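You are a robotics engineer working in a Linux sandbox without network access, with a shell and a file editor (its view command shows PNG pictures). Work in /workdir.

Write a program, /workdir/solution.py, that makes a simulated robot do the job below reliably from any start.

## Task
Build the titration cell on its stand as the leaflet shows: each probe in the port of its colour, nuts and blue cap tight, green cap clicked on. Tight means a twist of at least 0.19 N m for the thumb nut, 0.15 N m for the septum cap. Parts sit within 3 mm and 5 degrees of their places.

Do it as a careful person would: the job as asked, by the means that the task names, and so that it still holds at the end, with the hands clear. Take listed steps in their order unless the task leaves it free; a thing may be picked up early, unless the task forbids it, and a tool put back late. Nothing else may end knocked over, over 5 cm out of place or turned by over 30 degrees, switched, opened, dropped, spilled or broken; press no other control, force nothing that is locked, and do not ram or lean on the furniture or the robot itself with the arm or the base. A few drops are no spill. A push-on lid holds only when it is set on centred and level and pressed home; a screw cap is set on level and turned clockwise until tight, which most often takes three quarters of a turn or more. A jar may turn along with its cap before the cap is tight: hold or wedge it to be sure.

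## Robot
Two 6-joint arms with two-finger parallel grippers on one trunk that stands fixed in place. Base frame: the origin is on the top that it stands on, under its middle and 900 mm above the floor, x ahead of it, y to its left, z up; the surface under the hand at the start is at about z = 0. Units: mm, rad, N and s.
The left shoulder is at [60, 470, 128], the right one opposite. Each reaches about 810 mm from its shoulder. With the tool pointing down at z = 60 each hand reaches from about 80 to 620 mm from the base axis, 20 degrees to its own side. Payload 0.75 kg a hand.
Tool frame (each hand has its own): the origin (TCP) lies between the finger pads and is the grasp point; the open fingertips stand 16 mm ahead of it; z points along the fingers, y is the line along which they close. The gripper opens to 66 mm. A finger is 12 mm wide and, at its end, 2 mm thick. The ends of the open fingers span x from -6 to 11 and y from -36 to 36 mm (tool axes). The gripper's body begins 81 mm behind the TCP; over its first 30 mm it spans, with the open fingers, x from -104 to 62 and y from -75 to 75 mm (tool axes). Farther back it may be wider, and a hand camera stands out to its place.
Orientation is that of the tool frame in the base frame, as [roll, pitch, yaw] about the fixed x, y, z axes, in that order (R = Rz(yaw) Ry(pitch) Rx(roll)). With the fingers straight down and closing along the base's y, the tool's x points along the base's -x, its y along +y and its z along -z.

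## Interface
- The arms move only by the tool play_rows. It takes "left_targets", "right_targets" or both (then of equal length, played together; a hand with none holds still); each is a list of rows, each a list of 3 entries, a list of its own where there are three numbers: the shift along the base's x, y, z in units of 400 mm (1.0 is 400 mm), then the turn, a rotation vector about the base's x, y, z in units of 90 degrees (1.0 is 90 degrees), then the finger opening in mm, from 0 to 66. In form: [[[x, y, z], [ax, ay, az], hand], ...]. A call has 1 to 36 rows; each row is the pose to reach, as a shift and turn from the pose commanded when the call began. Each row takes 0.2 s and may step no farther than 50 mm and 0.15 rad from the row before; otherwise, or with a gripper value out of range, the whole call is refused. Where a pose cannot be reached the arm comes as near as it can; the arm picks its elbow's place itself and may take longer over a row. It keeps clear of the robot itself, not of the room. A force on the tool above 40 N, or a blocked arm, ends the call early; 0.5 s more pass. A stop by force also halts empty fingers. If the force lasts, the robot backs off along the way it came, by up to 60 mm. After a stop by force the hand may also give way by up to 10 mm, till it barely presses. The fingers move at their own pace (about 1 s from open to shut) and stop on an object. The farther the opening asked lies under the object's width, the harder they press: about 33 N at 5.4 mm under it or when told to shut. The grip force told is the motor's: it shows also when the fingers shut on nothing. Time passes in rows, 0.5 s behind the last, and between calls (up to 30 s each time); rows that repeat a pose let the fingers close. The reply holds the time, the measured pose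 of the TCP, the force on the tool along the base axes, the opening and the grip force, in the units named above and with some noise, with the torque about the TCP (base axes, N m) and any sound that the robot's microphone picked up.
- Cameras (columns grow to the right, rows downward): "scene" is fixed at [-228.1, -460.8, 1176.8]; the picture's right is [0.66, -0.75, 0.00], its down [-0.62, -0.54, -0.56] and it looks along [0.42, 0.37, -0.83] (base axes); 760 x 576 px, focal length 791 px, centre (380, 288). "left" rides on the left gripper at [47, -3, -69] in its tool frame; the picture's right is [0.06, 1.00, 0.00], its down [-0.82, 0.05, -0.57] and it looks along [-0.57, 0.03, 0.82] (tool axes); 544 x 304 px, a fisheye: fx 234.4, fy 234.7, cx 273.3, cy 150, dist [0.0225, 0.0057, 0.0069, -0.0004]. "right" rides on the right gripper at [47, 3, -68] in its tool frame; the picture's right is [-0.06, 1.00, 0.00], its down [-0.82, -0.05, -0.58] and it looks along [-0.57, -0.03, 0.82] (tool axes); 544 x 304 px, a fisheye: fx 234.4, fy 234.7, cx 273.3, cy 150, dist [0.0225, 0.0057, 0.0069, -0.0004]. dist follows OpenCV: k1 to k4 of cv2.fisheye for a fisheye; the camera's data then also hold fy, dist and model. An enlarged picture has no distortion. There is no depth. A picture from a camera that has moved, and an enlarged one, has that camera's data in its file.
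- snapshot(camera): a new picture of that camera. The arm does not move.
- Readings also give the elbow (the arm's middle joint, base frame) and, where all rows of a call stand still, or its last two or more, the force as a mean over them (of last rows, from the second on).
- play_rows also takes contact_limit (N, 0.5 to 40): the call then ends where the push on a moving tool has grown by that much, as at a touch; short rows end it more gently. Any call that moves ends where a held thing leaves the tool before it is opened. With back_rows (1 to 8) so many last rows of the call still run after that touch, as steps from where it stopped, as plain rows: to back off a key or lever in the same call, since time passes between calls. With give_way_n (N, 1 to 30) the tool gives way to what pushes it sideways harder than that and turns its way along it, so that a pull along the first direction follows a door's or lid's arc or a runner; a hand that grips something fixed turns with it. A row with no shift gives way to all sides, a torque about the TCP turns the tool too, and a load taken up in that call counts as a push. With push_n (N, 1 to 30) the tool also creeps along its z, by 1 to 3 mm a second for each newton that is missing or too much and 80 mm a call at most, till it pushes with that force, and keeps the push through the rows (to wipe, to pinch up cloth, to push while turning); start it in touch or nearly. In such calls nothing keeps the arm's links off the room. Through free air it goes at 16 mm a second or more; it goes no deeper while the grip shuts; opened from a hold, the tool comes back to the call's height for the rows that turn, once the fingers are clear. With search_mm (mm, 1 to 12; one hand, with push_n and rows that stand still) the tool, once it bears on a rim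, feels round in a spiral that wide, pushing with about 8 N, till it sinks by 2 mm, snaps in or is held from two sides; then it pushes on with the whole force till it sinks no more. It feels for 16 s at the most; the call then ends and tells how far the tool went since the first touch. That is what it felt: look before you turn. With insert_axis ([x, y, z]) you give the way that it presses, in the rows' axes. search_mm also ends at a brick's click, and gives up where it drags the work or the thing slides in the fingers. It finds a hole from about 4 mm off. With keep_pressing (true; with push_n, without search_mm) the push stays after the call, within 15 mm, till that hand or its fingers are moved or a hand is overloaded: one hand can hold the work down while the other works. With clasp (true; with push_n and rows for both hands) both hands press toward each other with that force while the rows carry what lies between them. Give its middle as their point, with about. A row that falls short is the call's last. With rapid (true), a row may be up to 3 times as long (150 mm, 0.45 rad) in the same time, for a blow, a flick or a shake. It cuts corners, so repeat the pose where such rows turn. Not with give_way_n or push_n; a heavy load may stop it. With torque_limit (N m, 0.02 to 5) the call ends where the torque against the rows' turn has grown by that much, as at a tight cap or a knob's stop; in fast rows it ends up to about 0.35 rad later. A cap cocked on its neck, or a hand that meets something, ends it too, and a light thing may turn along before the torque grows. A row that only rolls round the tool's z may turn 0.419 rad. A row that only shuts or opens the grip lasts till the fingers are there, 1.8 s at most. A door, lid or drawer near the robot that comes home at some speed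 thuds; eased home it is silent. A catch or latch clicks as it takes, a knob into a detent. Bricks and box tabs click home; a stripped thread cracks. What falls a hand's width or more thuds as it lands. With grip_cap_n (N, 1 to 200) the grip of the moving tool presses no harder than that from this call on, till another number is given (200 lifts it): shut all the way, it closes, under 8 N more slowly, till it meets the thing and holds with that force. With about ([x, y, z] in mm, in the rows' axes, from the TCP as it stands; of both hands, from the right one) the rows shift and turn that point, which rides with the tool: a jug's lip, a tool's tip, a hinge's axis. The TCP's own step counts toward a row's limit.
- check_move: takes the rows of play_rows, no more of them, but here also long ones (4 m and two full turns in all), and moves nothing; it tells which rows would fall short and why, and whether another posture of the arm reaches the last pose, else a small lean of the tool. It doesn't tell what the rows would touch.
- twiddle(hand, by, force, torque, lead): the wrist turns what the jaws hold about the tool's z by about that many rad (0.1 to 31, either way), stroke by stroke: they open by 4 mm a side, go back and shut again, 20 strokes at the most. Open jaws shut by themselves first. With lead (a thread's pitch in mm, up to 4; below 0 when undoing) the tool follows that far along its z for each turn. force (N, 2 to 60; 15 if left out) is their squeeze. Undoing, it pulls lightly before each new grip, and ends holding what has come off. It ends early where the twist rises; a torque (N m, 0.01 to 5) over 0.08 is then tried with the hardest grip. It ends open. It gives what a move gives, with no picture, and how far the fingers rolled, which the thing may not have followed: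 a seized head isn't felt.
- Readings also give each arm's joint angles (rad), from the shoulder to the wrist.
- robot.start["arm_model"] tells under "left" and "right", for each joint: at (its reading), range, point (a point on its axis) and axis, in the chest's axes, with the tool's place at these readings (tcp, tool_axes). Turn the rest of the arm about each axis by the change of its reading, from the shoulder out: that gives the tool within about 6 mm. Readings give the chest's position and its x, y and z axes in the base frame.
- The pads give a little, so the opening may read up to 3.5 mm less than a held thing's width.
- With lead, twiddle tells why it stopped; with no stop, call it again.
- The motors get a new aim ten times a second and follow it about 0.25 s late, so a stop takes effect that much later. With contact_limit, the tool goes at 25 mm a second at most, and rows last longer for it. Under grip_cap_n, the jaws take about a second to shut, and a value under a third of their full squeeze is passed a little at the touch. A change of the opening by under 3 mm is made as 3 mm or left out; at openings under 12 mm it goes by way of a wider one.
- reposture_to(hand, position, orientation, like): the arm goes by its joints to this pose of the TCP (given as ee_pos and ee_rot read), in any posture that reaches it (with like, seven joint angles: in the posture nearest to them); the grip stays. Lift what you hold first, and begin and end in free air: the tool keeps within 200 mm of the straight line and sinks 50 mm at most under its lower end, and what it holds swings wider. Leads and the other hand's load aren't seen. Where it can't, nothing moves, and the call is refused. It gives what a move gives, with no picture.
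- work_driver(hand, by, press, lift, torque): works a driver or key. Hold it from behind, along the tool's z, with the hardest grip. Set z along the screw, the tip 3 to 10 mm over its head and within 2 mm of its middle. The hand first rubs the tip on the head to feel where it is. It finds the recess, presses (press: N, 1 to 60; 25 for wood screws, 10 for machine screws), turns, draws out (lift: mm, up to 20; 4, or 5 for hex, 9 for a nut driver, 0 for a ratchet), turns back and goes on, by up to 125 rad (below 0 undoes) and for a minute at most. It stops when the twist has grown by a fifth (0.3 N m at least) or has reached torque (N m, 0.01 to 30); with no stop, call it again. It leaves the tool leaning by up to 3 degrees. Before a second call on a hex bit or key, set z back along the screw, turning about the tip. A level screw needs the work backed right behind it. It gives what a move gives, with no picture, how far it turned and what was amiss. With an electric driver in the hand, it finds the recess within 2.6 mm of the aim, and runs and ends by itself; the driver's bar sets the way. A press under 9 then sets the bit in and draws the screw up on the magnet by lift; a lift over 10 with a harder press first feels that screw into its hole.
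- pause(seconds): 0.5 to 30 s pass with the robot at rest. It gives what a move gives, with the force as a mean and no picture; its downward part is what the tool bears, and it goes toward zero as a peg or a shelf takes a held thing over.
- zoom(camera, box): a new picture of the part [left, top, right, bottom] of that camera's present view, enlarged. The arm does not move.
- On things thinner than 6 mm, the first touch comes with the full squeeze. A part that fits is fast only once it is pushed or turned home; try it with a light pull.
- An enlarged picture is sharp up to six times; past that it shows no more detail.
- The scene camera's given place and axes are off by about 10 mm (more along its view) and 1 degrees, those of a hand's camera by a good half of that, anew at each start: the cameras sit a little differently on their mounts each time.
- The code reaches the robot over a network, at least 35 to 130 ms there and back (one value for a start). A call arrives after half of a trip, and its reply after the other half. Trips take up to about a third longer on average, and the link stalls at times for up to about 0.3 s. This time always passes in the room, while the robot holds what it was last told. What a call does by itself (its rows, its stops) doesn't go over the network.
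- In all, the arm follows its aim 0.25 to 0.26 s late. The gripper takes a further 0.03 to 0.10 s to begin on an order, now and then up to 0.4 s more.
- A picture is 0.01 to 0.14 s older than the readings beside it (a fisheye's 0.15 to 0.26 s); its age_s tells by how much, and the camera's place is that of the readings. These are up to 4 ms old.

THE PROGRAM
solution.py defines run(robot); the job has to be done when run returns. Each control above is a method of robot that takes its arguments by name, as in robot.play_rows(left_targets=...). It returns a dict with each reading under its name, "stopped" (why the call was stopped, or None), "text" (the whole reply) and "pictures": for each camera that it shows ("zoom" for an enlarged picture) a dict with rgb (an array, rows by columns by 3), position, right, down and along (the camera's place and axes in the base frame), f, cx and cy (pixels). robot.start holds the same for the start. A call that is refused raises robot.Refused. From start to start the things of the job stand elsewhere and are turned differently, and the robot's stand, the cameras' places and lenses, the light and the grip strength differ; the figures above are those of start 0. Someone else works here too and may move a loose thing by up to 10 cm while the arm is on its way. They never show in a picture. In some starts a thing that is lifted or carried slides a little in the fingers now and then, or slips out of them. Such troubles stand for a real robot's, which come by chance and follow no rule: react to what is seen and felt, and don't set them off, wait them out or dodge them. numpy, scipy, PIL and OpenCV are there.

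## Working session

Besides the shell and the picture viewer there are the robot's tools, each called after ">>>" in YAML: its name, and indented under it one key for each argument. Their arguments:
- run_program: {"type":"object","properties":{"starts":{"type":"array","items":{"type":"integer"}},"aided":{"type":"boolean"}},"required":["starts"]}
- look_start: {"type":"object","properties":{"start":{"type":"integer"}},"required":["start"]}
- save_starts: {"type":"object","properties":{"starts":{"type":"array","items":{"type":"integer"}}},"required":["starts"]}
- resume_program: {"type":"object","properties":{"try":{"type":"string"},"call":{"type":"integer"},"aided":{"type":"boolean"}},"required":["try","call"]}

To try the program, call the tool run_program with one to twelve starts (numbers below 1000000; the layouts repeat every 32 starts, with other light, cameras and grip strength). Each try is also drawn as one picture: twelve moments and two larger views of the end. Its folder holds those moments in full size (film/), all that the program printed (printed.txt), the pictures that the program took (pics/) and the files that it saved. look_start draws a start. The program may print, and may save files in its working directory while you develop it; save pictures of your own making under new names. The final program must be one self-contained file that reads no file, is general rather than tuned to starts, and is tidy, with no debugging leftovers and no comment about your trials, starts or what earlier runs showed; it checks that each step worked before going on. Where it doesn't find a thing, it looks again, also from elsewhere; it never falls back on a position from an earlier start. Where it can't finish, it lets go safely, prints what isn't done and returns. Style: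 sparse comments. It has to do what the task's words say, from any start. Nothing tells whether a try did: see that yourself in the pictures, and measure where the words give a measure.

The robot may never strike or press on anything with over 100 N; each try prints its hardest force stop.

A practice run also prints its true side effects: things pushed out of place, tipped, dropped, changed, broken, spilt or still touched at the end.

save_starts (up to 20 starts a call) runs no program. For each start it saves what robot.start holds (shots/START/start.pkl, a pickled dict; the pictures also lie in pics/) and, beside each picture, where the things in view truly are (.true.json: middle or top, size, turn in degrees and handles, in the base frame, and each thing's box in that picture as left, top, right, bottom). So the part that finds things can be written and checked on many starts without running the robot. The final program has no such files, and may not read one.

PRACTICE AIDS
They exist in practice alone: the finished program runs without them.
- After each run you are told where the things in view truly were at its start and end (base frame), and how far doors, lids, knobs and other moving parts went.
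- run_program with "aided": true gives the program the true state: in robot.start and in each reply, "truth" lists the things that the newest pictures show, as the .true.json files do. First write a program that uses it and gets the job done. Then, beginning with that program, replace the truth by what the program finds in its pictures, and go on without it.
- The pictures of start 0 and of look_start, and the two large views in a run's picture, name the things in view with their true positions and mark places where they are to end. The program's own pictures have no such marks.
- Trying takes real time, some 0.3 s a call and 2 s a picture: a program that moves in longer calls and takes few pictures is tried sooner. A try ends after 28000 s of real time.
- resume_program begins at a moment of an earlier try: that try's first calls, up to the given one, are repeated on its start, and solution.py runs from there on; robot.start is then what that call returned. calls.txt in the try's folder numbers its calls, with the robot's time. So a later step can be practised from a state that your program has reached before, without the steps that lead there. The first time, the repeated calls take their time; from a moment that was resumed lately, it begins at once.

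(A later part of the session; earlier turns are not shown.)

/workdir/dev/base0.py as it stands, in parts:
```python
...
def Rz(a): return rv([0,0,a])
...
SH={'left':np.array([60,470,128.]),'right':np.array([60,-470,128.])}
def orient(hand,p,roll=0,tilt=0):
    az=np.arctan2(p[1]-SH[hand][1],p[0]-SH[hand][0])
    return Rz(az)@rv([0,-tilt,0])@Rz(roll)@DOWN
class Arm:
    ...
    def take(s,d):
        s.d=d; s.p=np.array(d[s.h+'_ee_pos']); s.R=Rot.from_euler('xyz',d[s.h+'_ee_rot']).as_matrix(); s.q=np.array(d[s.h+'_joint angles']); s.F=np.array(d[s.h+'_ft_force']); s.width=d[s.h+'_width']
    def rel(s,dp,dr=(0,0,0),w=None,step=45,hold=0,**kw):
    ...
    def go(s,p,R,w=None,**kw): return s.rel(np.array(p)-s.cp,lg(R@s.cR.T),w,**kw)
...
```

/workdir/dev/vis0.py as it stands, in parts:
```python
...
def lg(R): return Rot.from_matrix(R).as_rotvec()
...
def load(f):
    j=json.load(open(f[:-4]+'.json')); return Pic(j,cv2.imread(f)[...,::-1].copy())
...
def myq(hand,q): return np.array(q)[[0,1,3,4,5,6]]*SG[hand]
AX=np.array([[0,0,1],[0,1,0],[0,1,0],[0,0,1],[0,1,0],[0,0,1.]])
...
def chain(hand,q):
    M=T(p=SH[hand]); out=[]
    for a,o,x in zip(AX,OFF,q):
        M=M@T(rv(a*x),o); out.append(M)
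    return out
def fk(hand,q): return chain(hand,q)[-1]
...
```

View /workdir/tmp/a.png

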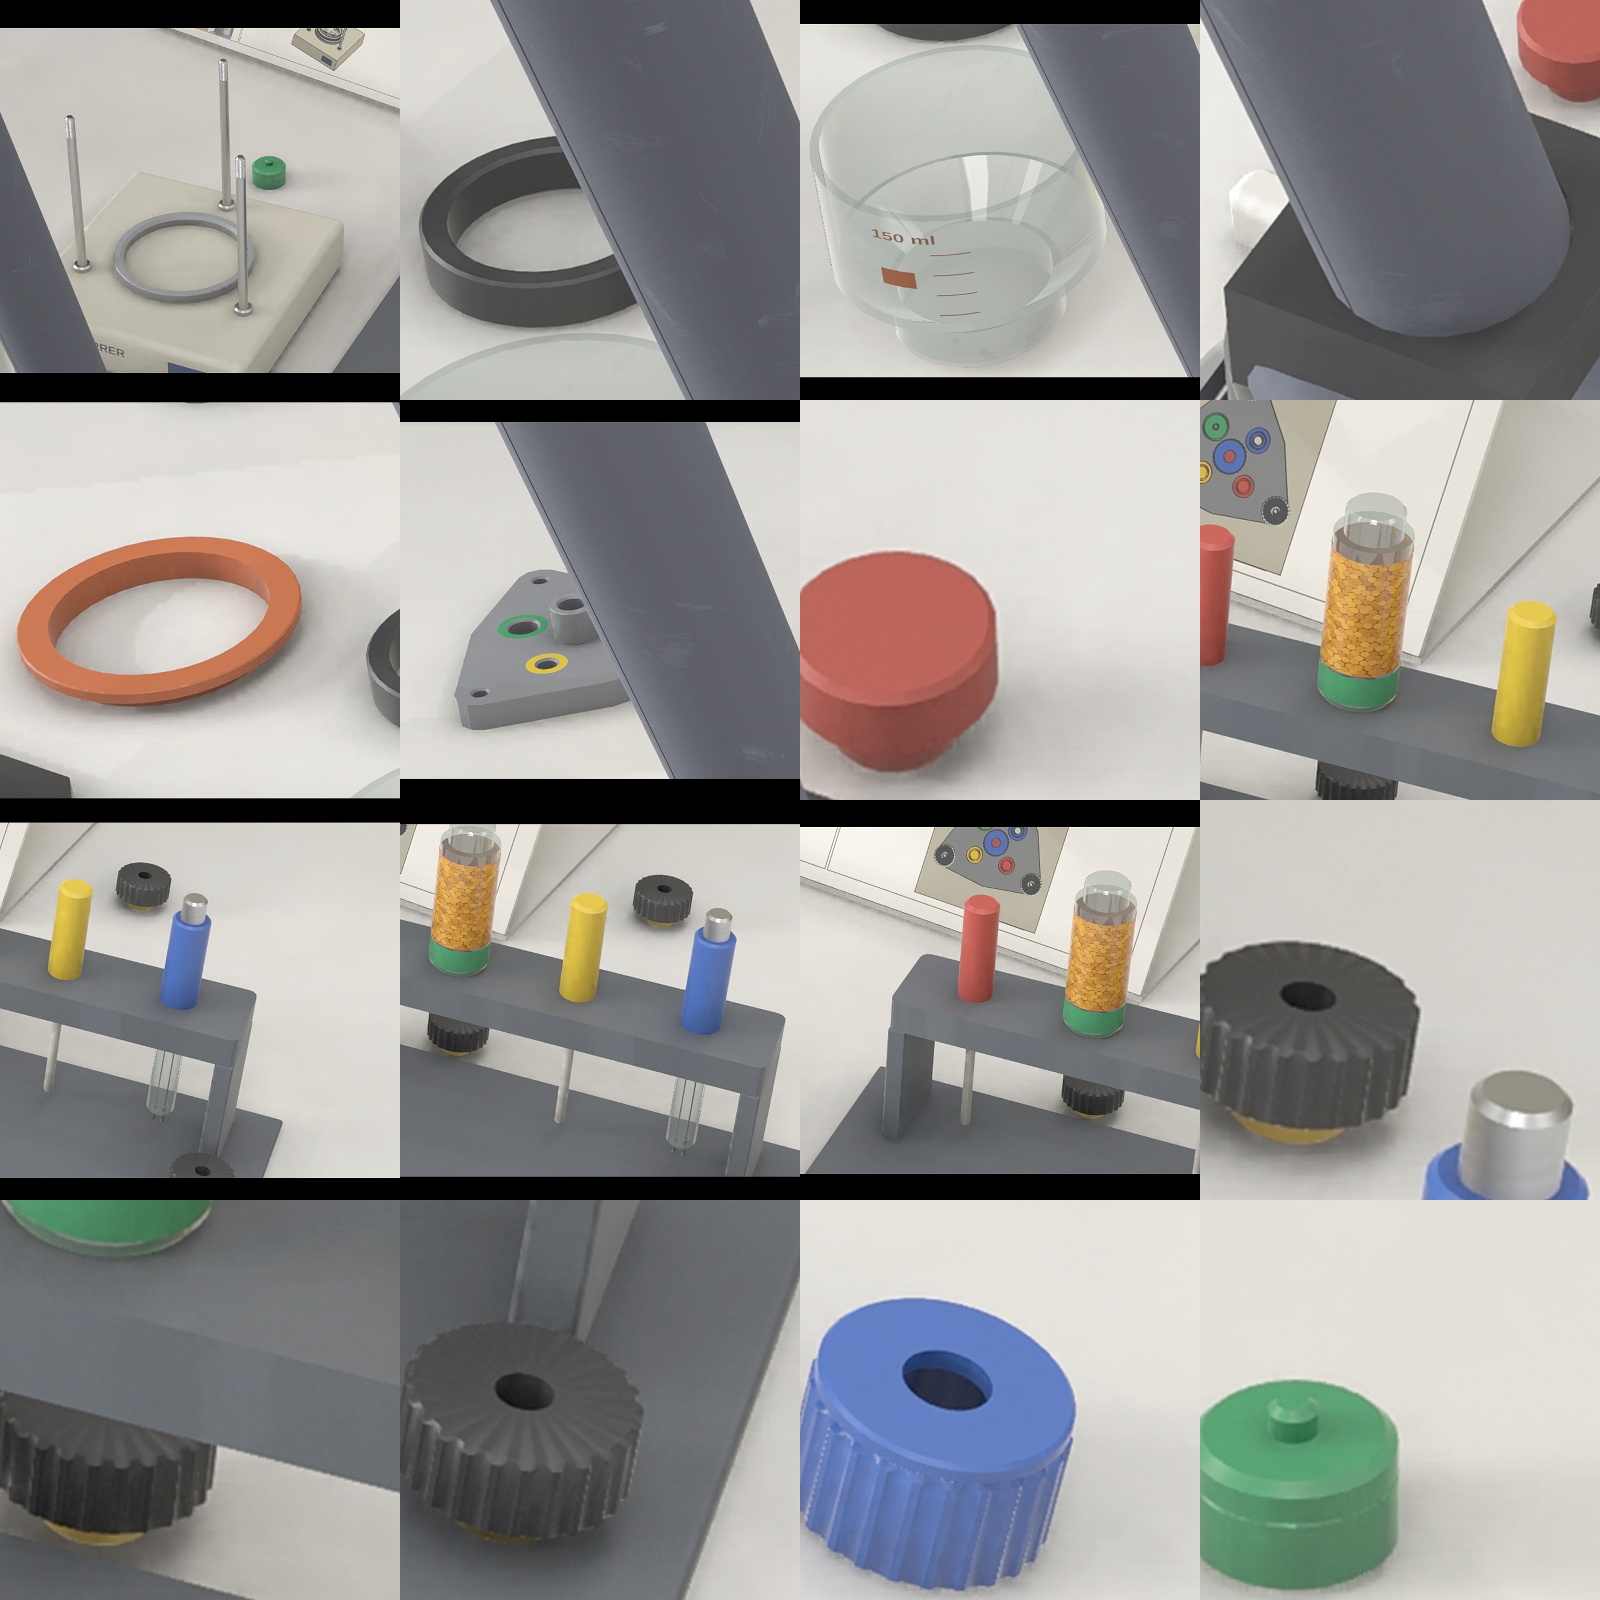

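View /workdir/tmp/c.png

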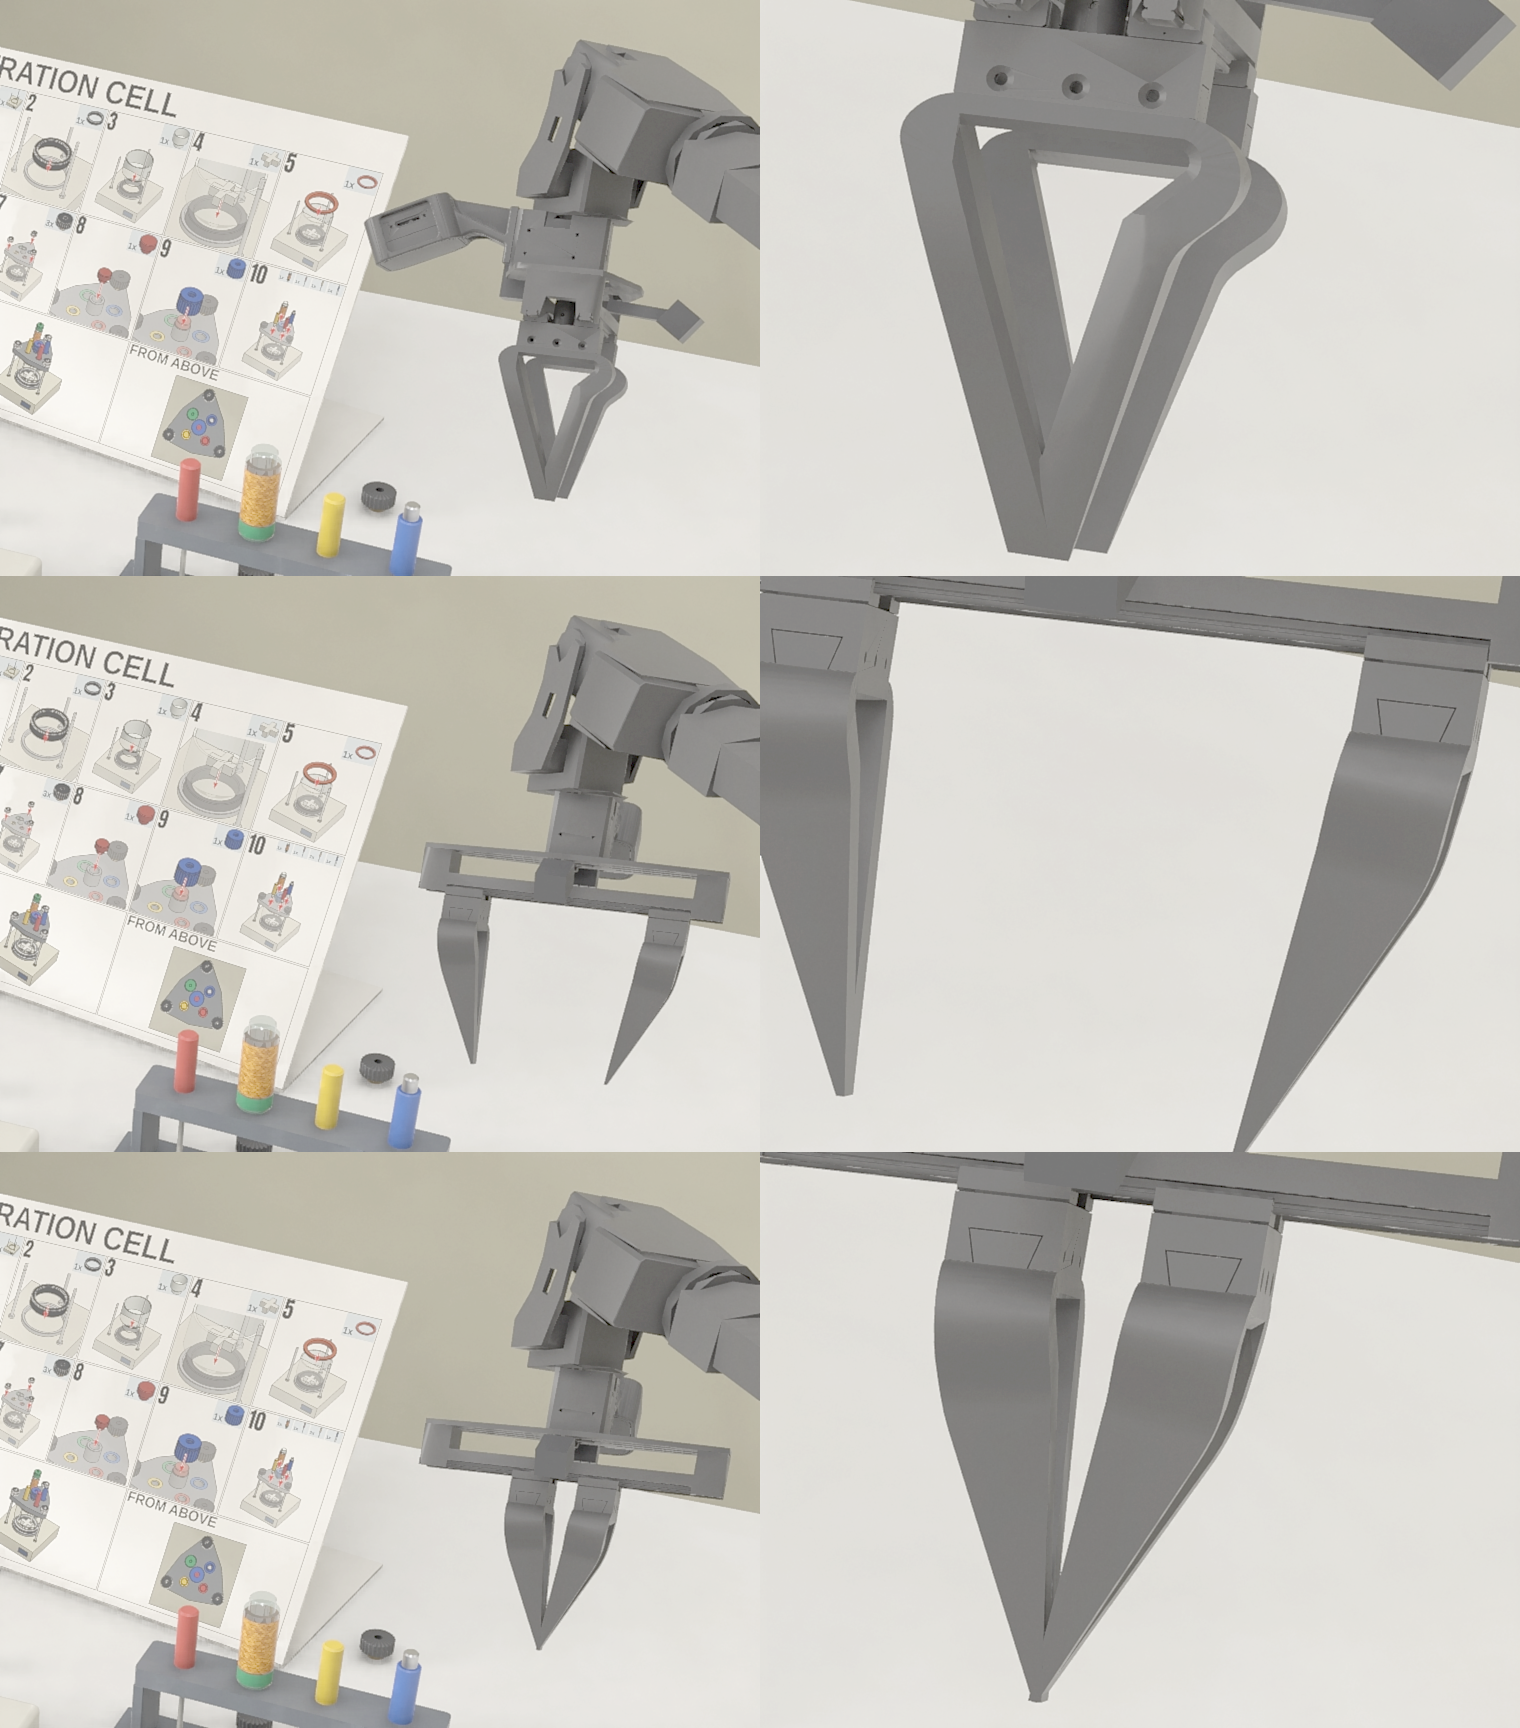

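```bash
cd /workdir/dev; cat > e3.py <<'E'
def run(robot):
    T={t['name']:t for t in robot.start['truth']}
    st=np.array(T['cell stirrer stand']['centre'])
    hand='left' if np.linalg.norm(st-SH['left'])<np.linalg.norm(st-SH['right']) else 'right'
    a=Arm(robot,hand); o=Arm(robot,'right' if hand=='left' else 'left')
    p=SH[o.h]+[250,0,150]; o.go(p,orient(o.h,p)); a.take(o.d)
    p=a.cp.copy(); p[2]=240; a.go(p,a.cR,w=0)
    p=np.array([st[0],st[1],220.]); R=orient(hand,p); a.go(p,R); 
    out=[]
    def rec(tag): out.append(dict(tag=tag,p=a.p,R=a.R,cp=a.cp,cR=a.cR,q=a.q,F=a.F,t=a.d['t'],M=a.d[hand+'_moment'],stopped=a.d['stopped']))
    rec('s')
    for ax in np.eye(3):
        for sg,n in ((1,6),(-1,10),(1,4)):
            for i in range(n): a.rel(ax*sg*1.5); rec('step')
    for i in range(3): a.take(robot.pause(seconds=1)); rec('pause')
    for sg in (1,-1,1,-1):
        for i in range(4): a.rel([0,0,sg*8]); rec('big')
    a.go([st[0],st[1],95],R); rec('low')
    d=a.rel([0,0,-60],contact_limit=6); rec('touch'); print(d['text'][:400])
    a.rel([0,0,0]); rec('after')
    for i in range(6): a.rel([0,0,-3]); rec('press')
    for i in range(6): a.rel([0,0,3]); rec('release')
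    u=SH[hand]-st; u[2]=0; u/=np.linalg.norm(u); u=Rz(0.5 if hand=='right' else -0.5)@u
    a.rel([0,0,-6])
    for i in range(12): a.rel(u*10); rec('drag')
    d=robot.snapshot(camera='scene'); print([(t['centre'],t['yaw']) for t in d['truth'] if 'stand' in t['name']])
    a.rel(-u*15); a.rel([0,0,180]); rec('up')
    pickle.dump(out,open('log.pkl','wb'))
E
cat base0.py e3.py > ../solution.py
```

```text
(no output)
```

>>> run_program:
  starts: [9,10]
  aided: true

```text
start 9: the program ran to its end; ended at 94 s after 113 calls; force stops 0; side effects: none; picture: runs/007_start9/film.png
truly, at the start (base frame, mm): cell stirrer stand middle [333.0, 141.0, 77.0], turned -89.0 degrees; centring ring middle [486.0, 177.0, 8.0], turned -5.0 degrees; glass titration cell middle [245.0, 340.0, 41.0], turned -67.0 degrees; stirring cross middle [274.0, -185.0, 10.0], turned 5.0 degrees; seal ring middle [213.0, 528.0, 6.0], turned 110.0 degrees; cell head middle [461.0, 489.0, 16.0], turned -41.0 degrees; rubber septum middle [175.0, -80.0, 7.0], turned -116.0 degrees; drying tube middle [420.0, -70.0, 101.0], turned -90.0 degrees; platinum electrode middle [420.0, -170.0, 67.0], turned -90.0 degrees; dosing tip middle [420.0, -120.0, 63.0], turned -90.0 degrees; drain tube middle [420.0, -20.0, 63.0], turned -90.0 degrees; thumb nut middle [345.0, -17.0, 13.0], turned -36.0 degrees; thumb nut middle [143.0, -130.0, 9.0], turned -173.0 degrees; thumb nut middle [382.0, -139.0, 13.0], turned 113.0 degrees; septum cap middle [510.0, 77.0, 11.0], turned 87.0 degrees; vent cap middle [549.0, -123.0, 10.0], turned -123.0 degrees
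truly, at the end (base frame, mm): cell stirrer stand middle [294.0, 207.0, 77.0], turned -119.0 degrees; centring ring middle [486.0, 177.0, 8.0], turned -5.0 degrees; glass titration cell middle [241.0, 361.0, 41.0], turned -59.0 degrees; stirring cross middle [274.0, -185.0, 10.0], turned 5.0 degrees; seal ring middle [213.0, 528.0, 6.0], turned 110.0 degrees; cell head middle [461.0, 489.0, 16.0], turned -41.0 degrees; rubber septum middle [175.0, -80.0, 7.0], turned -116.0 degrees; drying tube middle [420.0, -70.0, 101.0], turned -90.0 degrees; platinum electrode middle [420.0, -170.0, 67.0], turned -90.0 degrees; dosing tip middle [420.0, -120.0, 63.0], turned -90.0 degrees; drain tube middle [420.0, -20.0, 63.0], turned -90.0 degrees; thumb nut middle [345.0, -17.0, 13.0], turned -36.0 degrees; thumb nut middle [143.0, -130.0, 9.0], turned -173.0 degrees; thumb nut middle [382.0, -139.0, 13.0], turned 113.0 degrees; septum cap middle [510.0, 77.0, 11.0], turned 87.0 degrees; vent cap middle [549.0, -123.0, 10.0], turned -123.0 degrees
STOP stopped in row 2 (left hand): the force on the tool changed by as much as was asked; the commanded pose now lies on the row's line, as far along as the tool got
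t: 72.1
left_ee_pos: [330.8, 143.4, 65.4]
left_ee_rot: [-3.122, 0.0, 2.265]
left_ft_force: [-0.5, 0.6, -1.0]
left_moment: [-0.12, -0.08, 0.04]
left_width: 0.0
left_grasp_force: 23.8
left_joint angles: [0.869, 0.328, 0.0, 1.682, 0.021, 1.133, -0.017]
left_elbow: [159.1, 353.0, 392.9]
right_ee_pos: [309.3, -468.6, 279.6]
right_ee_rot: [3.131, 0.002, 3.14]
right_ft_force: [1.1, -0.4, 0.4]
right_momen
[([295.0, 205.0, 77.0], -119.0)]

start 10: the program ran to its end; ended at 91 s after 113 calls; force stops 0; side effects: none; picture: runs/007_start10/film.png
truly, at the start (base frame, mm): cell stirrer stand middle [305.0, -50.0, 77.0], turned -90.0 degrees; centring ring middle [473.0, -88.0, 8.0], turned -63.0 degrees; glass titration cell middle [206.0, 121.0, 41.0], turned -41.0 degrees; stirring cross middle [158.0, -129.0, 6.0], turned -146.0 degrees; seal ring middle [174.0, 321.0, 6.0], turned 56.0 degrees; cell head middle [416.0, 334.0, 16.0], turned 90.0 degrees; rubber septum middle [412.0, 144.0, 7.0], turned -44.0 degrees; drying tube middle [410.0, -284.0, 101.0], turned -85.0 degrees; platinum electrode middle [419.0, -383.0, 67.0], turned -85.0 degrees; dosing tip middle [414.0, -334.0, 63.0], turned -85.0 degrees; drain tube middle [405.0, -234.0, 63.0], turned -85.0 degrees; thumb nut middle [494.0, -287.0, 9.0], turned -180.0 degrees; thumb nut middle [548.0, -351.0, 9.0], turned 174.0 degrees; thumb nut middle [239.0, -297.0, 13.0], turned 32.0 degrees; septum cap middle [141.0, -213.0, 11.0], turned -35.0 degrees; vent cap middle [362.0, -394.0, 14.0], turned 82.0 degrees
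truly, at the end (base frame, mm): cell stirrer stand middle [300.0, -79.0, 77.0], turned -94.0 degrees; centring ring middle [473.0, -88.0, 8.0], turned -63.0 degrees; glass titration cell middle [206.0, 121.0, 41.0], turned -41.0 degrees; stirring cross middle [158.0, -129.0, 6.0], turned -146.0 degrees; seal ring middle [174.0, 321.0, 6.0], turned 56.0 degrees; cell head middle [416.0, 334.0, 16.0], turned 90.0 degrees; rubber septum middle [412.0, 144.0, 7.0], turned -44.0 degrees; drying tube middle [410.0, -284.0, 101.0], turned -85.0 degrees; platinum electrode middle [419.0, -383.0, 67.0], turned -85.0 degrees; dosing tip middle [414.0, -334.0, 63.0], turned -85.0 degrees; drain tube middle [405.0, -234.0, 63.0], turned -85.0 degrees; thumb nut middle [494.0, -287.0, 9.0], turned -180.0 degrees; thumb nut middle [548.0, -351.0, 9.0], turned 174.0 degrees; thumb nut middle [239.0, -297.0, 13.0], turned 32.0 degrees; septum cap middle [141.0, -213.0, 11.0], turned -35.0 degrees; vent cap middle [362.0, -394.0, 14.0], turned 82.0 degrees
STOP stopped in row 2 (right hand): the force on the tool changed by as much as was asked; the commanded pose now lies on the row's line, as far along as the tool got
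t: 69.6
left_ee_pos: [311.4, 470.3, 279.5]
left_ee_rot: [-3.14, 0.003, -3.142]
left_ft_force: [0.4, -0.1, -0.4]
left_moment: [-0.01, 0.0, -0.01]
left_width: 66.1
left_grasp_force: 0.1
left_joint angles: [-0.002, -0.344, 0.0, 1.752, 0.002, 1.731, -0.003]
left_elbow: [15.0, 469.9, 430.9]
right_ee_pos: [305.4, -50.8, 67.0]
right_ee_rot: [3.136, 0.008, -2.105]
right_ft_force: [2.4, 4.1, -1.4]
right_mo
[([302.0, -96.0, 92.0], -95.0)]
```

```bash
cd /workdir/dev; python3 - <<'E'
from vis0 import *
np.set_printoptions(precision=1)
D=pickle.load(open('../runs/007_start9/log.pkl','rb'))
p0=D[0]['cp']
for r in D: print(r['tag'][:3],r['cp']-p0,r['p']-p0,r['F'])
D=pickle.load(open('../runs/007_start10/log.pkl','rb'))
p0=D[0]['cp']
for r in D[64:]: print(r['tag'][:3],r['cp']-p0,r['p']-p0,r['F'])
E
```

```text
s [0. 0. 0.] [ 0.8 -0.7 -3.6] [ 5.9 -6.5  2.2]
ste [1.5 0.  0. ] [ 1.  -0.6 -3.6] [ 4.5 -5.7  1.7]
ste [3. 0. 0.] [ 2.   0.1 -3.7] [ 1.6 -2.3 -0.5]
ste [4.5 0.  0. ] [ 2.8  0.8 -3.7] [-0.7  0.1 -1.1]
ste [6. 0. 0.] [ 4.1  1.  -2.6] [-2.4  3.  -2.7]
ste [7.5 0.  0. ] [ 4.9  1.1 -1.5] [-4.   3.1 -3. ]
ste [9. 0. 0.] [6.3 1.5 0.1] [-4.4  4.7 -2.7]
ste [7.5 0.  0. ] [6.4 1.4 0.3] [-2.   3.2 -2.7]
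ste [6. 0. 0.] [6.4 1.4 0.3] [-0.2  0.2 -0.9]
ste [4.5 0.  0. ] [5.9 1.  0.3] [ 3.3 -3.2  1.5]
ste [3. 0. 0.] [ 4.6  1.  -1. ] [ 4.3 -3.9  2.9]
ste [1.5 0.  0. ] [ 3.5  0.8 -1.9] [ 4.8 -5.2  3.2]
ste [0. 0. 0.] [ 2.   1.  -3.6] [ 5.8 -6.4  3. ]
ste [-1.5  0.   0. ] [ 0.3  0.8 -4.5] [ 5.6 -7.   2.6]
ste [-3.  0.  0.] [-1.3  1.1 -4.1] [ 5.7 -6.5  2.2]
ste [-4.5  0.   0. ] [-3.   0.1 -4.6] [ 6.  -6.7  3. ]
ste [-6.  0.  0.] [-4.4  0.6 -3.7] [ 6.3 -6.1  2.2]
ste [-4.5  0.   0. ] [-4.4  0.6 -3.6] [ 4.3 -5.1  2.6]
ste [-3.  0.  0.] [-4.4  0.7 -3.5] [ 2.3 -2.2  0.1]
ste [-1.5  0.   0. ] [-3.3  1.1 -2.7] [-2.3  2.3 -3.6]
ste [0. 0. 0.] [-2.3  1.4 -1.9] [-3.1  3.6 -3.1]
ste [0.  1.5 0. ] [-1.4  2.2 -1.8] [-0.1  0.7 -1.7]
ste [0. 3. 0.] [-1.   2.5 -1.8] [ 4.2 -4.3  2.1]
ste [0.  4.5 0. ] [-0.9  3.5 -3. ] [ 5.5 -5.7  2.5]
ste [0. 6. 0.] [-0.6  4.1 -3.1] [ 6.  -7.1  3.5]
ste [0.  7.5 0. ] [-1.   5.8 -3.7] [ 6.  -6.1  2.6]
ste [0. 9. 0.] [-0.2  8.1 -4. ] [ 4.8 -6.2  1.8]
ste [0.  7.5 0. ] [-0.2  8.2 -4. ] [ 3.1 -3.4  0.4]
ste [0. 6. 0.] [-0.2  8.1 -3.9] [-0.5  0.2 -1.5]
ste [0.  4.5 0. ] [-0.2  7.2 -2.9] [-2.4  3.1 -3.5]
ste [0. 3. 0.] [-0.5  6.6 -1.9] [-3.5  2.5 -3.8]
ste [0.  1.5 0. ] [-0.3  4.6  1.4] [-3.9  5.  -2.1]
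ste [0. 0. 0.] [-0.9  3.2  1.8] [-4.4  5.4 -2.7]
ste [ 0.  -1.5  0. ] [-0.7  1.9  1.8] [-4.5  5.3 -3. ]
ste [ 0. -3.  0.] [-1.2 -0.1  1.3] [-4.2  6.1 -3. ]
ste [ 0.  -4.5  0. ] [-0.8 -1.   1.6] [-5.3  5.7 -3.2]
ste [ 0. -6.  0.] [-1.  -2.9  1.8] [-4.5  5.3 -4. ]
ste [ 0.  -4.5  0. ] [-0.9 -3.   1.9] [-1.6  1.9 -1.8]
ste [ 0. -3.  0.] [-0.9 -3.   1.8] [ 2.  -4.8  3.1]
ste [ 0.  -1.5  0. ] [-0.9 -1.8  0.1] [ 4.4 -5.2  2.4]
ste [0. 0. 0.] [-0.5 -1.2 -0.8] [ 3.9 -4.9  3.2]
ste [0.  0.  1.5] [-0.7 -0.8 -1.1] [ 1.1 -1.4 -0.2]
ste [0. 0. 3.] [-0.8 -0.7 -0.9] [ 1.1 -0.9 -1.6]
ste [0.  0.  4.5] [-1.5  0.3  0.1] [-1.9  1.8 -3. ]
ste [0. 0. 6.] [-1.7  0.4  1.9] [-2.6  3.  -3.4]
ste [0.  0.  7.5] [-1.5  0.2  3.2] [-1.9  2.3 -2.2]
ste [0. 0. 9.] [-1.6  0.4  5.2] [-2.3  1.7 -3. ]
ste [0.  0.  7.5] [-1.6  0.4  5.4] [ 0.5  0.5 -0.5]
ste [0. 0. 6.] [-1.  -0.1  5.4] [ 1.8 -2.9  1.9]
ste [0.  0.  4.5] [-1.1 -0.3  3.8] [ 4.4 -4.9  3.2]
ste [0. 0. 3.] [-0.7 -0.7  3.4] [ 3.8 -3.9  3.1]
ste [0.  0.  1.5] [-0.8 -0.5  0.6] [ 3.4 -3.3  3. ]
ste [0. 0. 0.] [-0.7 -0.6 -0.8] [ 3.9 -4.7  3.1]
ste [ 0.   0.  -1.5] [-0.5 -0.3 -2.3] [ 4.3 -4.8  1.8]
ste [ 0.  0. -3.] [-0.9 -0.2 -4.5] [ 4.2 -4.8  3.3]
ste [ 0.   0.  -4.5] [-0.5 -0.6 -5.2] [ 3.6 -3.8  2.7]
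ste [ 0.  0. -6.] [-0.8 -0.3 -6.8] [ 3.7 -5.7  1.9]
ste [ 0.   0.  -4.5] [-0.8 -0.2 -6.8] [ 2.1 -2.8  0.9]
ste [ 0.  0. -3.] [-1.1  0.2 -6.7] [ 0.7 -2.  -0.9]
ste [ 0.   0.  -1.5] [-1.7  1.3 -6. ] [-1.4  1.  -3.5]
ste [0. 0. 0.] [-1.7  1.4 -5.5] [-1.7  0.8 -3.2]
pau [0. 0. 0.] [-1.6  1.2 -4.7] [-1.3  1.  -3.1]
pau [0. 0. 0.] [-1.5  1.2 -4.3] [-0.7  0.6 -2.4]
pau [0. 0. 0.] [-1.5  1.  -3.7] [-0.7 -0.1 -2. ]
big [0. 0. 8.] [-1.6  1.4  5. ] [-3.1  2.2 -2.9]
big [ 0.  0. 16.] [-1.8  1.5 14.1] [-2.4  3.3 -4.2]
big [ 0.  0. 24.] [-1.9  1.7 23.1] [-3.1  3.  -3.8]
big [ 0.  0. 32.] [-1.8  1.7 33.1] [-4.5  5.6 -4.2]
big [ 0.  0. 24.] [-0.7  0.  28.8] [ 1.8 -2.4  3.4]
big [ 0.  0. 16.] [-0.5  0.  19. ] [ 2.3 -2.8  3.8]
big [0. 0. 8.] [-0.5  0.1  7.8] [ 3.2 -3.8  3.2]
big [0. 0. 0.] [-0.2 -0.1  0. ] [ 4.5 -4.3  2.4]
big [0. 0. 8.] [-1.6  1.3  3.9] [-1.9  2.  -3.3]
big [ 0.  0. 16.] [-1.5  1.3 13.1] [-3.1  2.3 -3.4]
big [ 0.  0. 24.] [-1.6  1.7 22.9] [-3.   3.2 -2.7]
big [ 0.  0. 32.] [-1.5  1.3 33.3] [-3.7  5.  -4.4]
big [ 0.  0. 24.] [-0.2  0.1 28.4] [ 2.3 -2.3  3.3]
big [ 0.  0. 16.] [-0.2  0.3 17.5] [ 3.  -4.1  3.3]
big [0. 0. 8.] [ 0.  -0.1  7.4] [ 3.8 -4.   2.8]
big [0. 0. 0.] [-0.2 -0.2 -0.8] [ 5.1 -4.8  1.9]
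low [   0.    0. -125.] [  -1.8    1.8 -117.3] [ 0.9 -0.5  2.3]
tou [  -2.2    2.4 -154.6] [  -2.2    2.4 -154.6] [-0.5  0.6 -1. ]
aft [  -2.2    2.4 -154.6] [  -3.6    3.9 -154.5] [-2.4  2.6 -1.5]
pre [  -2.2    2.4 -157.6] [  -2.7    3.  -154.3] [-0.4  0.1  1.4]
pre [  -2.2    2.4 -160.6] [  -1.7    2.  -154.7] [-1.7  1.7  5.6]
pre [  -2.2    2.4 -163.6] [  -0.6    1.2 -154.9] [-0.5  2.8 11. ]
pre [  -2.2    2.4 -166.6] [  -0.1    0.7 -155.1] [-1.7  3.  13.3]
pre [  -2.2    2.4 -169.6] [   0.5   -0.1 -155.4] [-3.   5.7 16.2]
pre [  -2.2    2.4 -172.6] [   1.2   -1.  -155.7] [-2.7  7.5 19.6]
rel [  -2.2    2.4 -169.6] [   1.1   -0.8 -155.6] [-2.4  5.6 16.4]
rel [  -2.2    2.4 -166.6] [   0.     0.1 -155.6] [-3.8  5.1 11.9]
rel [  -2.2    2.4 -163.6] [  -1.     1.3 -155.8] [-2.6  3.8  8.7]
rel [  -2.2    2.4 -160.6] [  -1.7    1.9 -155.6] [-1.8  3.4  5. ]
rel [  -2.2    2.4 -157.6] [  -2.8    3.7 -155.9] [-3.   4.5  0.4]
rel [  -2.2    2.4 -154.6] [  -3.5    4.4 -155.4] [-3.3  4.3 -0.6]
dra [  -4.1   12.2 -160.6] [  -5.    11.  -163.1] [ 3.9 -4.4 -0.6]
dra [  -6.    22.  -160.6] [  -8.2   18.4 -164.6] [ 4.3 -8.4 -0.2]
dra [  -7.9   31.8 -160.6] [ -15.2   25.5 -164.7] [ 1.3 -7.7 -0.9]
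dra [  -9.9   41.7 -160.6] [ -13.7   32.1 -162.8] [  6.2 -14.   -3.4]
dra [ -11.8   51.5 -160.6] [ -15.8   38.3 -159.3] [  6.4 -12.5   0. ]
dra [ -13.7   61.3 -160.6] [ -20.6   47.5 -157.8] [  5.3 -14.7   2.8]
dra [ -15.6   71.1 -160.6] [ -21.4   58.  -157.9] [  4.4 -14.9   2.9]
dra [ -17.5   80.9 -160.6] [ -21.1   70.  -158.1] [  2.7 -11.9   0.8]
dra [ -19.4   90.7 -160.6] [ -21.4   81.3 -158.2] [ 2.  -8.1  1.8]
dra [ -21.3  100.6 -160.6] [ -22.1   91.5 -158.1] [ 3.6 -8.8 -0.3]
dra [ -23.3  110.4 -160.6] [ -23.2  101.1 -158.3] [  7.  -11.4  -2.6]
dra [ -25.2  120.2 -160.6] [ -25.1  109.4 -157.9] [  8.7 -14.   -3.1]
up [-22.3 105.5  19.4] [-20.  104.6  13.4] [ 0.9 -0.2 -2.7]
big [0. 0. 8.] [-0.6 -1.4  3.7] [-4.5 -5.8 -3.6]
big [ 0.  0. 16.] [-0.6 -1.3 12.7] [-4.5 -8.2 -4.8]
big [ 0.  0. 24.] [-0.4 -1.2 20.6] [-5.1 -8.3 -4.6]
big [ 0.  0. 32.] [-0.7 -1.4 28.2] [-4.5 -8.8 -4.8]
big [ 0.  0. 24.] [ 0.3  0.3 19.4] [2.4 5.  2.9]
big [ 0.  0. 16.] [0.9 1.2 5.5] [4.4 9.2 3.6]
big [0. 0. 8.] [ 0.8  1.3 -5.2] [ 6.5 11.2  3.4]
big [0. 0. 0.] [  0.9   0.9 -13.6] [ 6.2 10.2  3.2]
big [0. 0. 8.] [ 0.4  0.3 -4.6] [-0.4 -0.8 -3.1]
big [ 0.  0. 16.] [-0.1 -0.2  8.8] [-3.1 -5.2 -3.2]
big [ 0.  0. 24.] [-0.5 -1.3 20.8] [-4.5 -7.8 -4.1]
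big [ 0.  0. 32.] [-0.1 -0.8 28.5] [-4.7 -8.2 -4.6]
big [ 0.  0. 24.] [ 0.7  0.7 18.2] [2.  5.8 2.3]
big [ 0.  0. 16.] [1.2 1.6 3.8] [6.4 9.  2.5]
big [0. 0. 8.] [ 1.2  1.9 -5.7] [ 6.1 10.3  2.5]
big [0. 0. 0.] [  1.    1.5 -13.6] [6.8 9.8 2.7]
low [   0.    0. -125.] [  -1.    -1.6 -123.5] [0.1 0.5 2. ]
tou [   0.4   -0.8 -153. ] [   0.4   -0.8 -153. ] [ 2.4  4.1 -1.4]
aft [   0.4   -0.8 -153. ] [   0.1   -1.9 -152.7] [ 3.3  3.8 -1.3]
pre [   0.4   -0.8 -156. ] [  -0.4   -1.8 -152.6] [0.9 1.4 0. ]
pre [   0.4   -0.8 -159. ] [  -0.4   -1.8 -152.7] [1.8 2.9 5.6]
pre [   0.4   -0.8 -162. ] [   0.1   -0.8 -153.1] [3.  4.1 6.3]
pre [   0.4   -0.8 -165. ] [   0.6   -0.3 -153.6] [3.3 4.5 8.1]
pre [   0.4   -0.8 -168. ] [   1.3    0.6 -154.2] [ 1.8  4.1 10.9]
pre [   0.4   -0.8 -171. ] [   2.6    0.4 -157.9] [4.8 7.9 6.4]
rel [   0.4   -0.8 -168. ] [   2.5    0.1 -159. ] [3.3 4.4 4.9]
rel [   0.4   -0.8 -165. ] [   2.4   -0.6 -159.1] [ 4.   4.1 -0.1]
rel [   0.4   -0.8 -162. ] [   2.7   -2.  -158.7] [4.  4.6 0. ]
rel [   0.4   -0.8 -159. ] [   2.4   -3.4 -157.8] [ 2.  -0.2 -4.4]
rel [   0.4   -0.8 -156. ] [   1.7   -4.7 -156.5] [ 0.8 -1.9 -1.1]
rel [   0.4   -0.8 -153. ] [   1.4   -5.2 -156.2] [ 0.9  0.6 -0.6]
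dra [   0.1  -10.8 -159. ] [   0.9   -8.  -155. ] [ 9.4 14.4  6.3]
dra [  -0.2  -20.8 -159. ] [   1.   -18.2 -154.8] [ 9.4 13.3  6.8]
dra [  -0.4  -30.8 -159. ] [   0.7  -28.5 -155.3] [ 9.2 12.6  6.1]
dra [  -0.7  -40.8 -159. ] [   0.7  -38.1 -155.7] [10.3 13.6  3.6]
dra [  -1.   -50.8 -159. ] [  -0.1  -47.2 -154.8] [ 9.3 15.1  2.7]
dra [  -1.3  -60.8 -159. ] [  -2.7  -57.  -154.4] [ 8.2 13.4  5.1]
dra [  -1.6  -70.8 -159. ] [  -4.2  -67.5 -159.2] [ 8.3 13.3 -0.4]
dra [  -1.8  -80.8 -159. ] [  -5.1  -76.1 -158.5] [ 8.5 15.1 -0.7]
dra [  -2.1  -90.8 -159. ] [  -6.1  -86.2 -158.6] [ 7.6 13.6 -0.6]
dra [  -2.4 -100.8 -159. ] [  -7.   -96.2 -158.6] [ 7.1 13.8 -1.7]
dra [  -2.7 -110.8 -159. ] [  -6.7 -104.6 -157.4] [ 8.  14.1 -1.4]
dra [  -3.  -120.8 -159. ] [  -7.2 -114.3 -156.5] [ 7.6 12.8  0.4]
up [  -2.5 -105.8   21. ] [  -3.2 -104.4   17.5] [-0.1 -0.3 -2. ]
```

```bash
cd /workdir/dev; cat >> vis0.py <<'E'
def jac(hand,q):
    C=chain(hand,q); p=C[-1][:3,3]
    A=np.array([c[:3,:3]@a for c,a in zip(C,AX)])
    return np.vstack([np.cross(A,p-np.array([c[:3,3] for c in C])).T,A.T])
def ikn(hand,p,R,q):
    for _ in range(5):
        M=fk(hand,q); q=q+np.linalg.solve(jac(hand,q),np.r_[p-M[:3,3],lg(R@M[:3,:3].T)])
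    return q
E
python3 - <<'E'
from vis0 import *
np.set_printoptions(precision=1)
for s,h in ((9,'left'),(10,'right')):
    D=pickle.load(open(f'../runs/007_start{s}/log.pkl','rb'))
    L=[];Tq=[];Q=[]
    for r in D[:80]:
        q=ikn(h,r['p'],r['R'],myq(h,r['q'])); qc=ikn(h,r['cp'],r['cR'],q)
        L.append(qc-q); Q.append(q); Tq.append(jac(h,q).T@np.r_[r['F']/1000,r['M']])
    print('fk check',q-myq(h,r['q']))
    L=np.array(L);Tq=np.array(Tq);Q=np.array(Q)
    for j in range(6):
        c=np.polyfit(L[:,j],Tq[:,j],1); print(j,'k',round(c[0],1),'lag range mrad',np.percentile(L[:,j],[3,97])*1000,'tau %.2f %.2f'%tuple(np.percentile(Tq[:,j],[3,97])),'res %.2f'%np.std(Tq[:,j]-np.polyval(c,L[:,j])),'lag0 %.1f'%(-c[1]/c[0]*1000))
    if s==9:
        for i in range(0,24): print((Q[i]-Q[0])*1000,L[i]*1000,np.round(Tq[i]*10,0))
for s in (1,7):
    D=pickle.load(open(f'../runs/005_start{s}/log.pkl','rb'))['log']; qp=None
    for r in D[:14]:
        h=r['hand']; q=ikn(h,r['p'],r['R'],myq(h,r['q'])); qc=ikn(h,r['cp'],r['cR'],q)
        if qp is not None: print(s,q,np.sign(q-qp).astype(int),(qc-q)*1000)
        qp=q
E
```

```text
fk check [-0. -0. -0. -0. -0. -0.]
0 k -9.9 lag range mrad [-13.1  -5.3] tau -0.43 0.32 res 0.20 lag0 -8.4
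1 k 39.6 lag range mrad [-17.3   7.2] tau -0.85 1.10 res 0.58 lag0 -10.9
2 k -198.4 lag range mrad [-6.2 15.1] tau -2.35 2.16 res 0.73 lag0 2.6
3 k -11.1 lag range mrad [17.5 19.8] tau -0.20 0.18 res 0.10 lag0 19.5
4 k 208.5 lag range mrad [-16.8  -6.8] tau -1.62 1.27 res 0.63 lag0 -10.1
5 k -2.7 lag range mrad [-6.5  2.6] tau -0.04 0.03 res 0.02 lag0 -3.6
[0. 0. 0. 0. 0. 0.] [ -8.6 -18.7  14.6  17.6 -16.9   0.1] [  2.  -0. -22.   1. -16.  -0.]
[ 0.5 -1.3  1.8  0.  -2.5  2.5] [ -6.4 -13.9   7.8  17.6 -12.9   0.3] [ -0.   0. -18.   0. -13.  -0.]
[ 3.3 -0.9  1.5  0.1 -2.6  5.3] [ -6.5 -10.8   2.9  17.5 -11.3   0.1] [-1.  5. -3. -0. -5. -0.]
[ 5.8 -0.9  1.7  0.1 -2.6  5.8] [-6.3 -7.1 -2.3 17.5 -9.7  2.3] [-2.  4.  4. -1.  1. -0.]
[ 8.4 -1.1 -1.8  0.1 -3.   8.4] [-6.3 -3.3 -4.1 17.5 -7.8  2.4] [ 1.  7. 14.  1.  6. -0.]
[ 9.9 -1.5 -4.9  0.1 -2.4 10. ] [-5.2  0.7 -6.1 17.5 -6.7  3.5] [-5.  7. 17. -2.  8.  0.]
[ 13.   -1.2 -10.8   0.1   0.2  13. ] [-5.6  4.  -5.5 17.5 -7.7  3.1] [-2.  4. 19. -0. 12.  0.]
[ 13.   -0.6 -12.3   0.1   1.1  13. ] [ -8.3  -0.3   1.2  17.5 -10.2   0.4] [ 3.  7. 14.  2.  7. -0.]
[ 13.   -2.1 -10.1   0.1  -1.5  13.1] [-10.9  -2.4   4.3  17.5  -9.2  -2.3] [-0.  3.  2.  0. -0.  0.]
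[ 11.5  -0.7 -12.2   0.1   1.1  13.5] [-12.1  -7.4  11.5  17.5 -13.4  -5.4] [  2.  -2. -12.   1.  -9.   0.]
[ 9.3 -1.8 -6.1  0.1 -0.8 11.3] [-12.5  -9.8  10.6  17.5 -13.   -5.8] [  3.  -6. -18.   2. -10.   0.]
[ 7.  -1.1 -4.1  0.1  0.4  9. ] [-12.9 -14.   13.6  17.5 -15.8  -6.2] [  1.  -6. -22.   0. -13.   0.]
[ 4.6 -1.9  2.7  0.1 -0.7  6.7] [-13.2 -16.8  11.9  17.5 -16.2  -6.6] [  2.  -4. -24.   0. -16.  -0.]
[ 1.3 -5.5 11.   0.1 -5.4  3.4] [-12.6 -16.7   8.6  17.5 -13.   -6.1] [ -1.  -2. -23.  -0. -16.  -0.]
[ -1.1 -10.1  16.2   0.   -6.1   1.1] [-13.  -15.6   8.3  17.6 -13.8  -6.4] [  1.  -0. -21.   0. -16.  -0.]
[ -5.6 -11.4  19.7  -0.1  -8.4  -3.4] [-11.2 -17.8   9.8  17.7 -12.9  -4.6] [  1.  -4. -25.   1. -16.   0.]
[ -7.3 -17.4  25.3  -0.1 -10.   -5.2] [-12.1 -15.2   9.1  17.7 -12.8  -5.6] [  5.  -0. -22.   2. -16.  -0.]
[ -7.3 -17.4  25.   -0.1  -9.7  -5.2] [ -9.4 -11.8   4.5  17.7 -11.7  -2.9] [  0.  -4. -19.   0. -12.   0.]
[ -7.2 -17.7  25.   -0.1  -9.4  -5. ] [ -6.8  -8.   -0.5  17.7 -10.4  -0.3] [ 2.  3. -6.  1. -6. -0.]
[ -4.6 -16.9  21.2  -0.1  -7.4  -3.5] [ -6.7  -5.4  -1.6  17.7 -11.    0.9] [-2. 11. 15. -0.  5.  0.]
[ -2.4 -16.7  18.2  -0.   -6.6  -1.3] [ -6.2  -2.   -3.6  17.6 -10.3   1.4] [ 0.  7. 17. -0.  8. -0.]
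[  0.4 -18.3  20.1   0.   -8.8   2.6] [-6.8 -4.7  0.5 17.6 -9.9 -0.3] [ 2.  6.  6.  1.  1. -0.]
[  1.6 -18.1  20.    0.1  -8.7   3.8] [ -5.7  -9.    6.7  17.6 -11.7   0.8] [  2.  -3. -17.   1. -11.  -0.]
[  3.8 -18.7  24.8  -0.9 -10.    5.9] [ -5.6 -12.7   7.8  18.5 -12.2   1. ] [  2.  -2. -21.   1. -14.  -0.]
fk check [-0.  0. -0. -0.  0.  0.]
0 k 8.8 lag range mrad [0.8 7.9] tau -0.44 0.45 res 0.23 lag0 2.1
1 k 37.6 lag range mrad [-25.8   9.9] tau -1.03 1.34 res 0.66 lag0 -11.5
2 k -173.6 lag range mrad [-28.    0.2] tau -2.74 2.51 res 1.16 lag0 -14.0
3 k 6.0 lag range mrad [-10.8  -6.6] tau -0.18 0.21 res 0.10 lag0 -9.1
4 k 177.3 lag range mrad [-2.1 14.7] tau -2.31 1.81 res 1.18 lag0 7.6
5 k -3.4 lag range mrad [-0.   7.5] tau -0.06 0.04 res 0.02 lag0 1.7
1 [-1.1  0.2  1.2 -0.   1.7  1.3] [-1  1 -1 -1  1  1] [ -5.1 -18.   27.8  13.3 -39.    0.8]
1 [-1.  -0.3  1.8 -0.   1.6  0. ] [ 1 -1  1 -1 -1 -1] [ -7.4  -2.3   7.5  17.5 -12.6  -4.8]
1 [-0.9 -0.7  2.1 -0.   1.5  1.7] [ 1 -1  1  1 -1  1] [-16.2 -16.8  27.2  17.4 -38.9 -18.4]
1 [-0.8  0.   1.3 -0.   1.8  0.5] [ 1  1 -1  1  1 -1] [ -9.7  -3.1   6.9  14.3 -15.4  -9. ]
1 [-0.9  0.   1.6 -0.   1.5 -0.6] [-1 -1  1  1 -1 -1] [ -6.5  -5.4  -0.6   8.7  -0.2 -11.2]
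1 [-0.8 -0.1  1.6 -0.   1.4 -0.3] [ 1 -1  1  1 -1  1] [  3.1  -7.6   5.1   2.  -13.8   3.4]
1 [-0.8 -0.2  1.8  0.   1.5 -1.4] [-1 -1  1  1  1 -1] [  4.5  -3.6   5.3 -13.9  -0.    1.3]
1 [-0.7 -0.1  1.7 -0.   1.6 -0.3] [ 1  1 -1 -1  1  1] [-1.8  8.3 -3.8  5.3 -2.8  3.5]
1 [-0.7  0.1  1.4  0.   1.7 -1.2] [ 1  1 -1  1  1 -1] [  4.5  14.4 -12.6  -8.1   7.   -3.8]
1 [-1.1  0.   1.4 -0.   1.7  0.3] [-1 -1 -1 -1  1  1] [-6.9  5.9 -9.  16.3 -4.3  3.5]
1 [-0.9  0.1  1.3 -0.   1.8 -0.6] [ 1  1 -1  1  1 -1] [ -5.3   8.7  -4.2   6.9   0.9 -11.5]
1 [-0.9 -0.1  1.5 -0.   1.7 -0.2] [-1 -1  1 -1 -1  1] [-10.6  -3.3   8.3   8.  -12.8   0.3]
1 [-1.   0.   1.5 -0.   1.6  1.3] [-1  1  1 -1 -1  1] [ -4.   -4.7  17.2  12.2 -30.5   4.4]
7 [ 1.   0.4  0.9  0.   1.9 -2.1] [-1  1 -1  1  1 -1] [  0.8 -17.8  15.4 -11.  -24.5  -1.1]
7 [ 1.1  0.   1.4  0.   1.7 -0.2] [ 1 -1  1 -1 -1  1] [  5.1 -21.4   2.8  -5.    1.2  -4.1]
7 [ 0.8  0.3  1.   0.   1.7 -1.7] [-1  1 -1  1 -1 -1] [  6.6 -14.2  12.9 -12.7 -18.5   3. ]
7 [ 0.9  0.2  1.2  0.   1.8 -0.4] [ 1 -1  1 -1  1  1] [  9.4 -25.5   7.2 -10.2   2.7   9.7]
7 [ 0.9  0.4  0.8 -0.   2.   1.9] [ 1  1 -1 -1  1  1] [ -4.2 -13.1  12.5  13.3 -12.1   0.7]
7 [1.2 0.2 1.4 0.  1.5 0.2] [ 1 -1  1  1 -1 -1] [  3.8 -21.2  -8.1  -2.8   7.4   6.5]
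7 [1.1 0.4 0.9 0.  1.9 0.2] [-1  1 -1  1  1 -1] [ -1.3   2.7 -19.8  -3.   10.6   0.7]
7 [1.1 0.4 1.1 0.  1.7 0.3] [-1 -1  1 -1 -1  1] [ -2.2 -19.2 -14.4  -0.9   7.7   4. ]
7 [ 1.2 -0.2  1.9  0.   0.8 -0.3] [ 1 -1  1  1 -1 -1] [  1.5 -17.6   0.7  -8.8  -8.4   8.2]
7 [ 1.   0.2  1.3 -0.   1.6 -0. ] [-1  1 -1 -1  1  1] [ -1.3   6.4 -16.1   0.6   9.7   0.3]
7 [ 1.1  0.3  1.  -0.   1.9  0.5] [ 1  1 -1 -1  1  1] [-3.  -6.8  3.3  3.7 -1.8 -1.6]
7 [1.2 0.4 1.  0.  1.6 0.1] [ 1  1 -1  1 -1 -1] [ -0.1   9.5 -28.   -4.1  10.7  -5.5]
7 [ 1.2  0.4  1.  -0.   1.7  1.2] [-1  1  1 -1  1  1] [-6.7 -4.2  5.4 13.4 -2.4  1.7]
```

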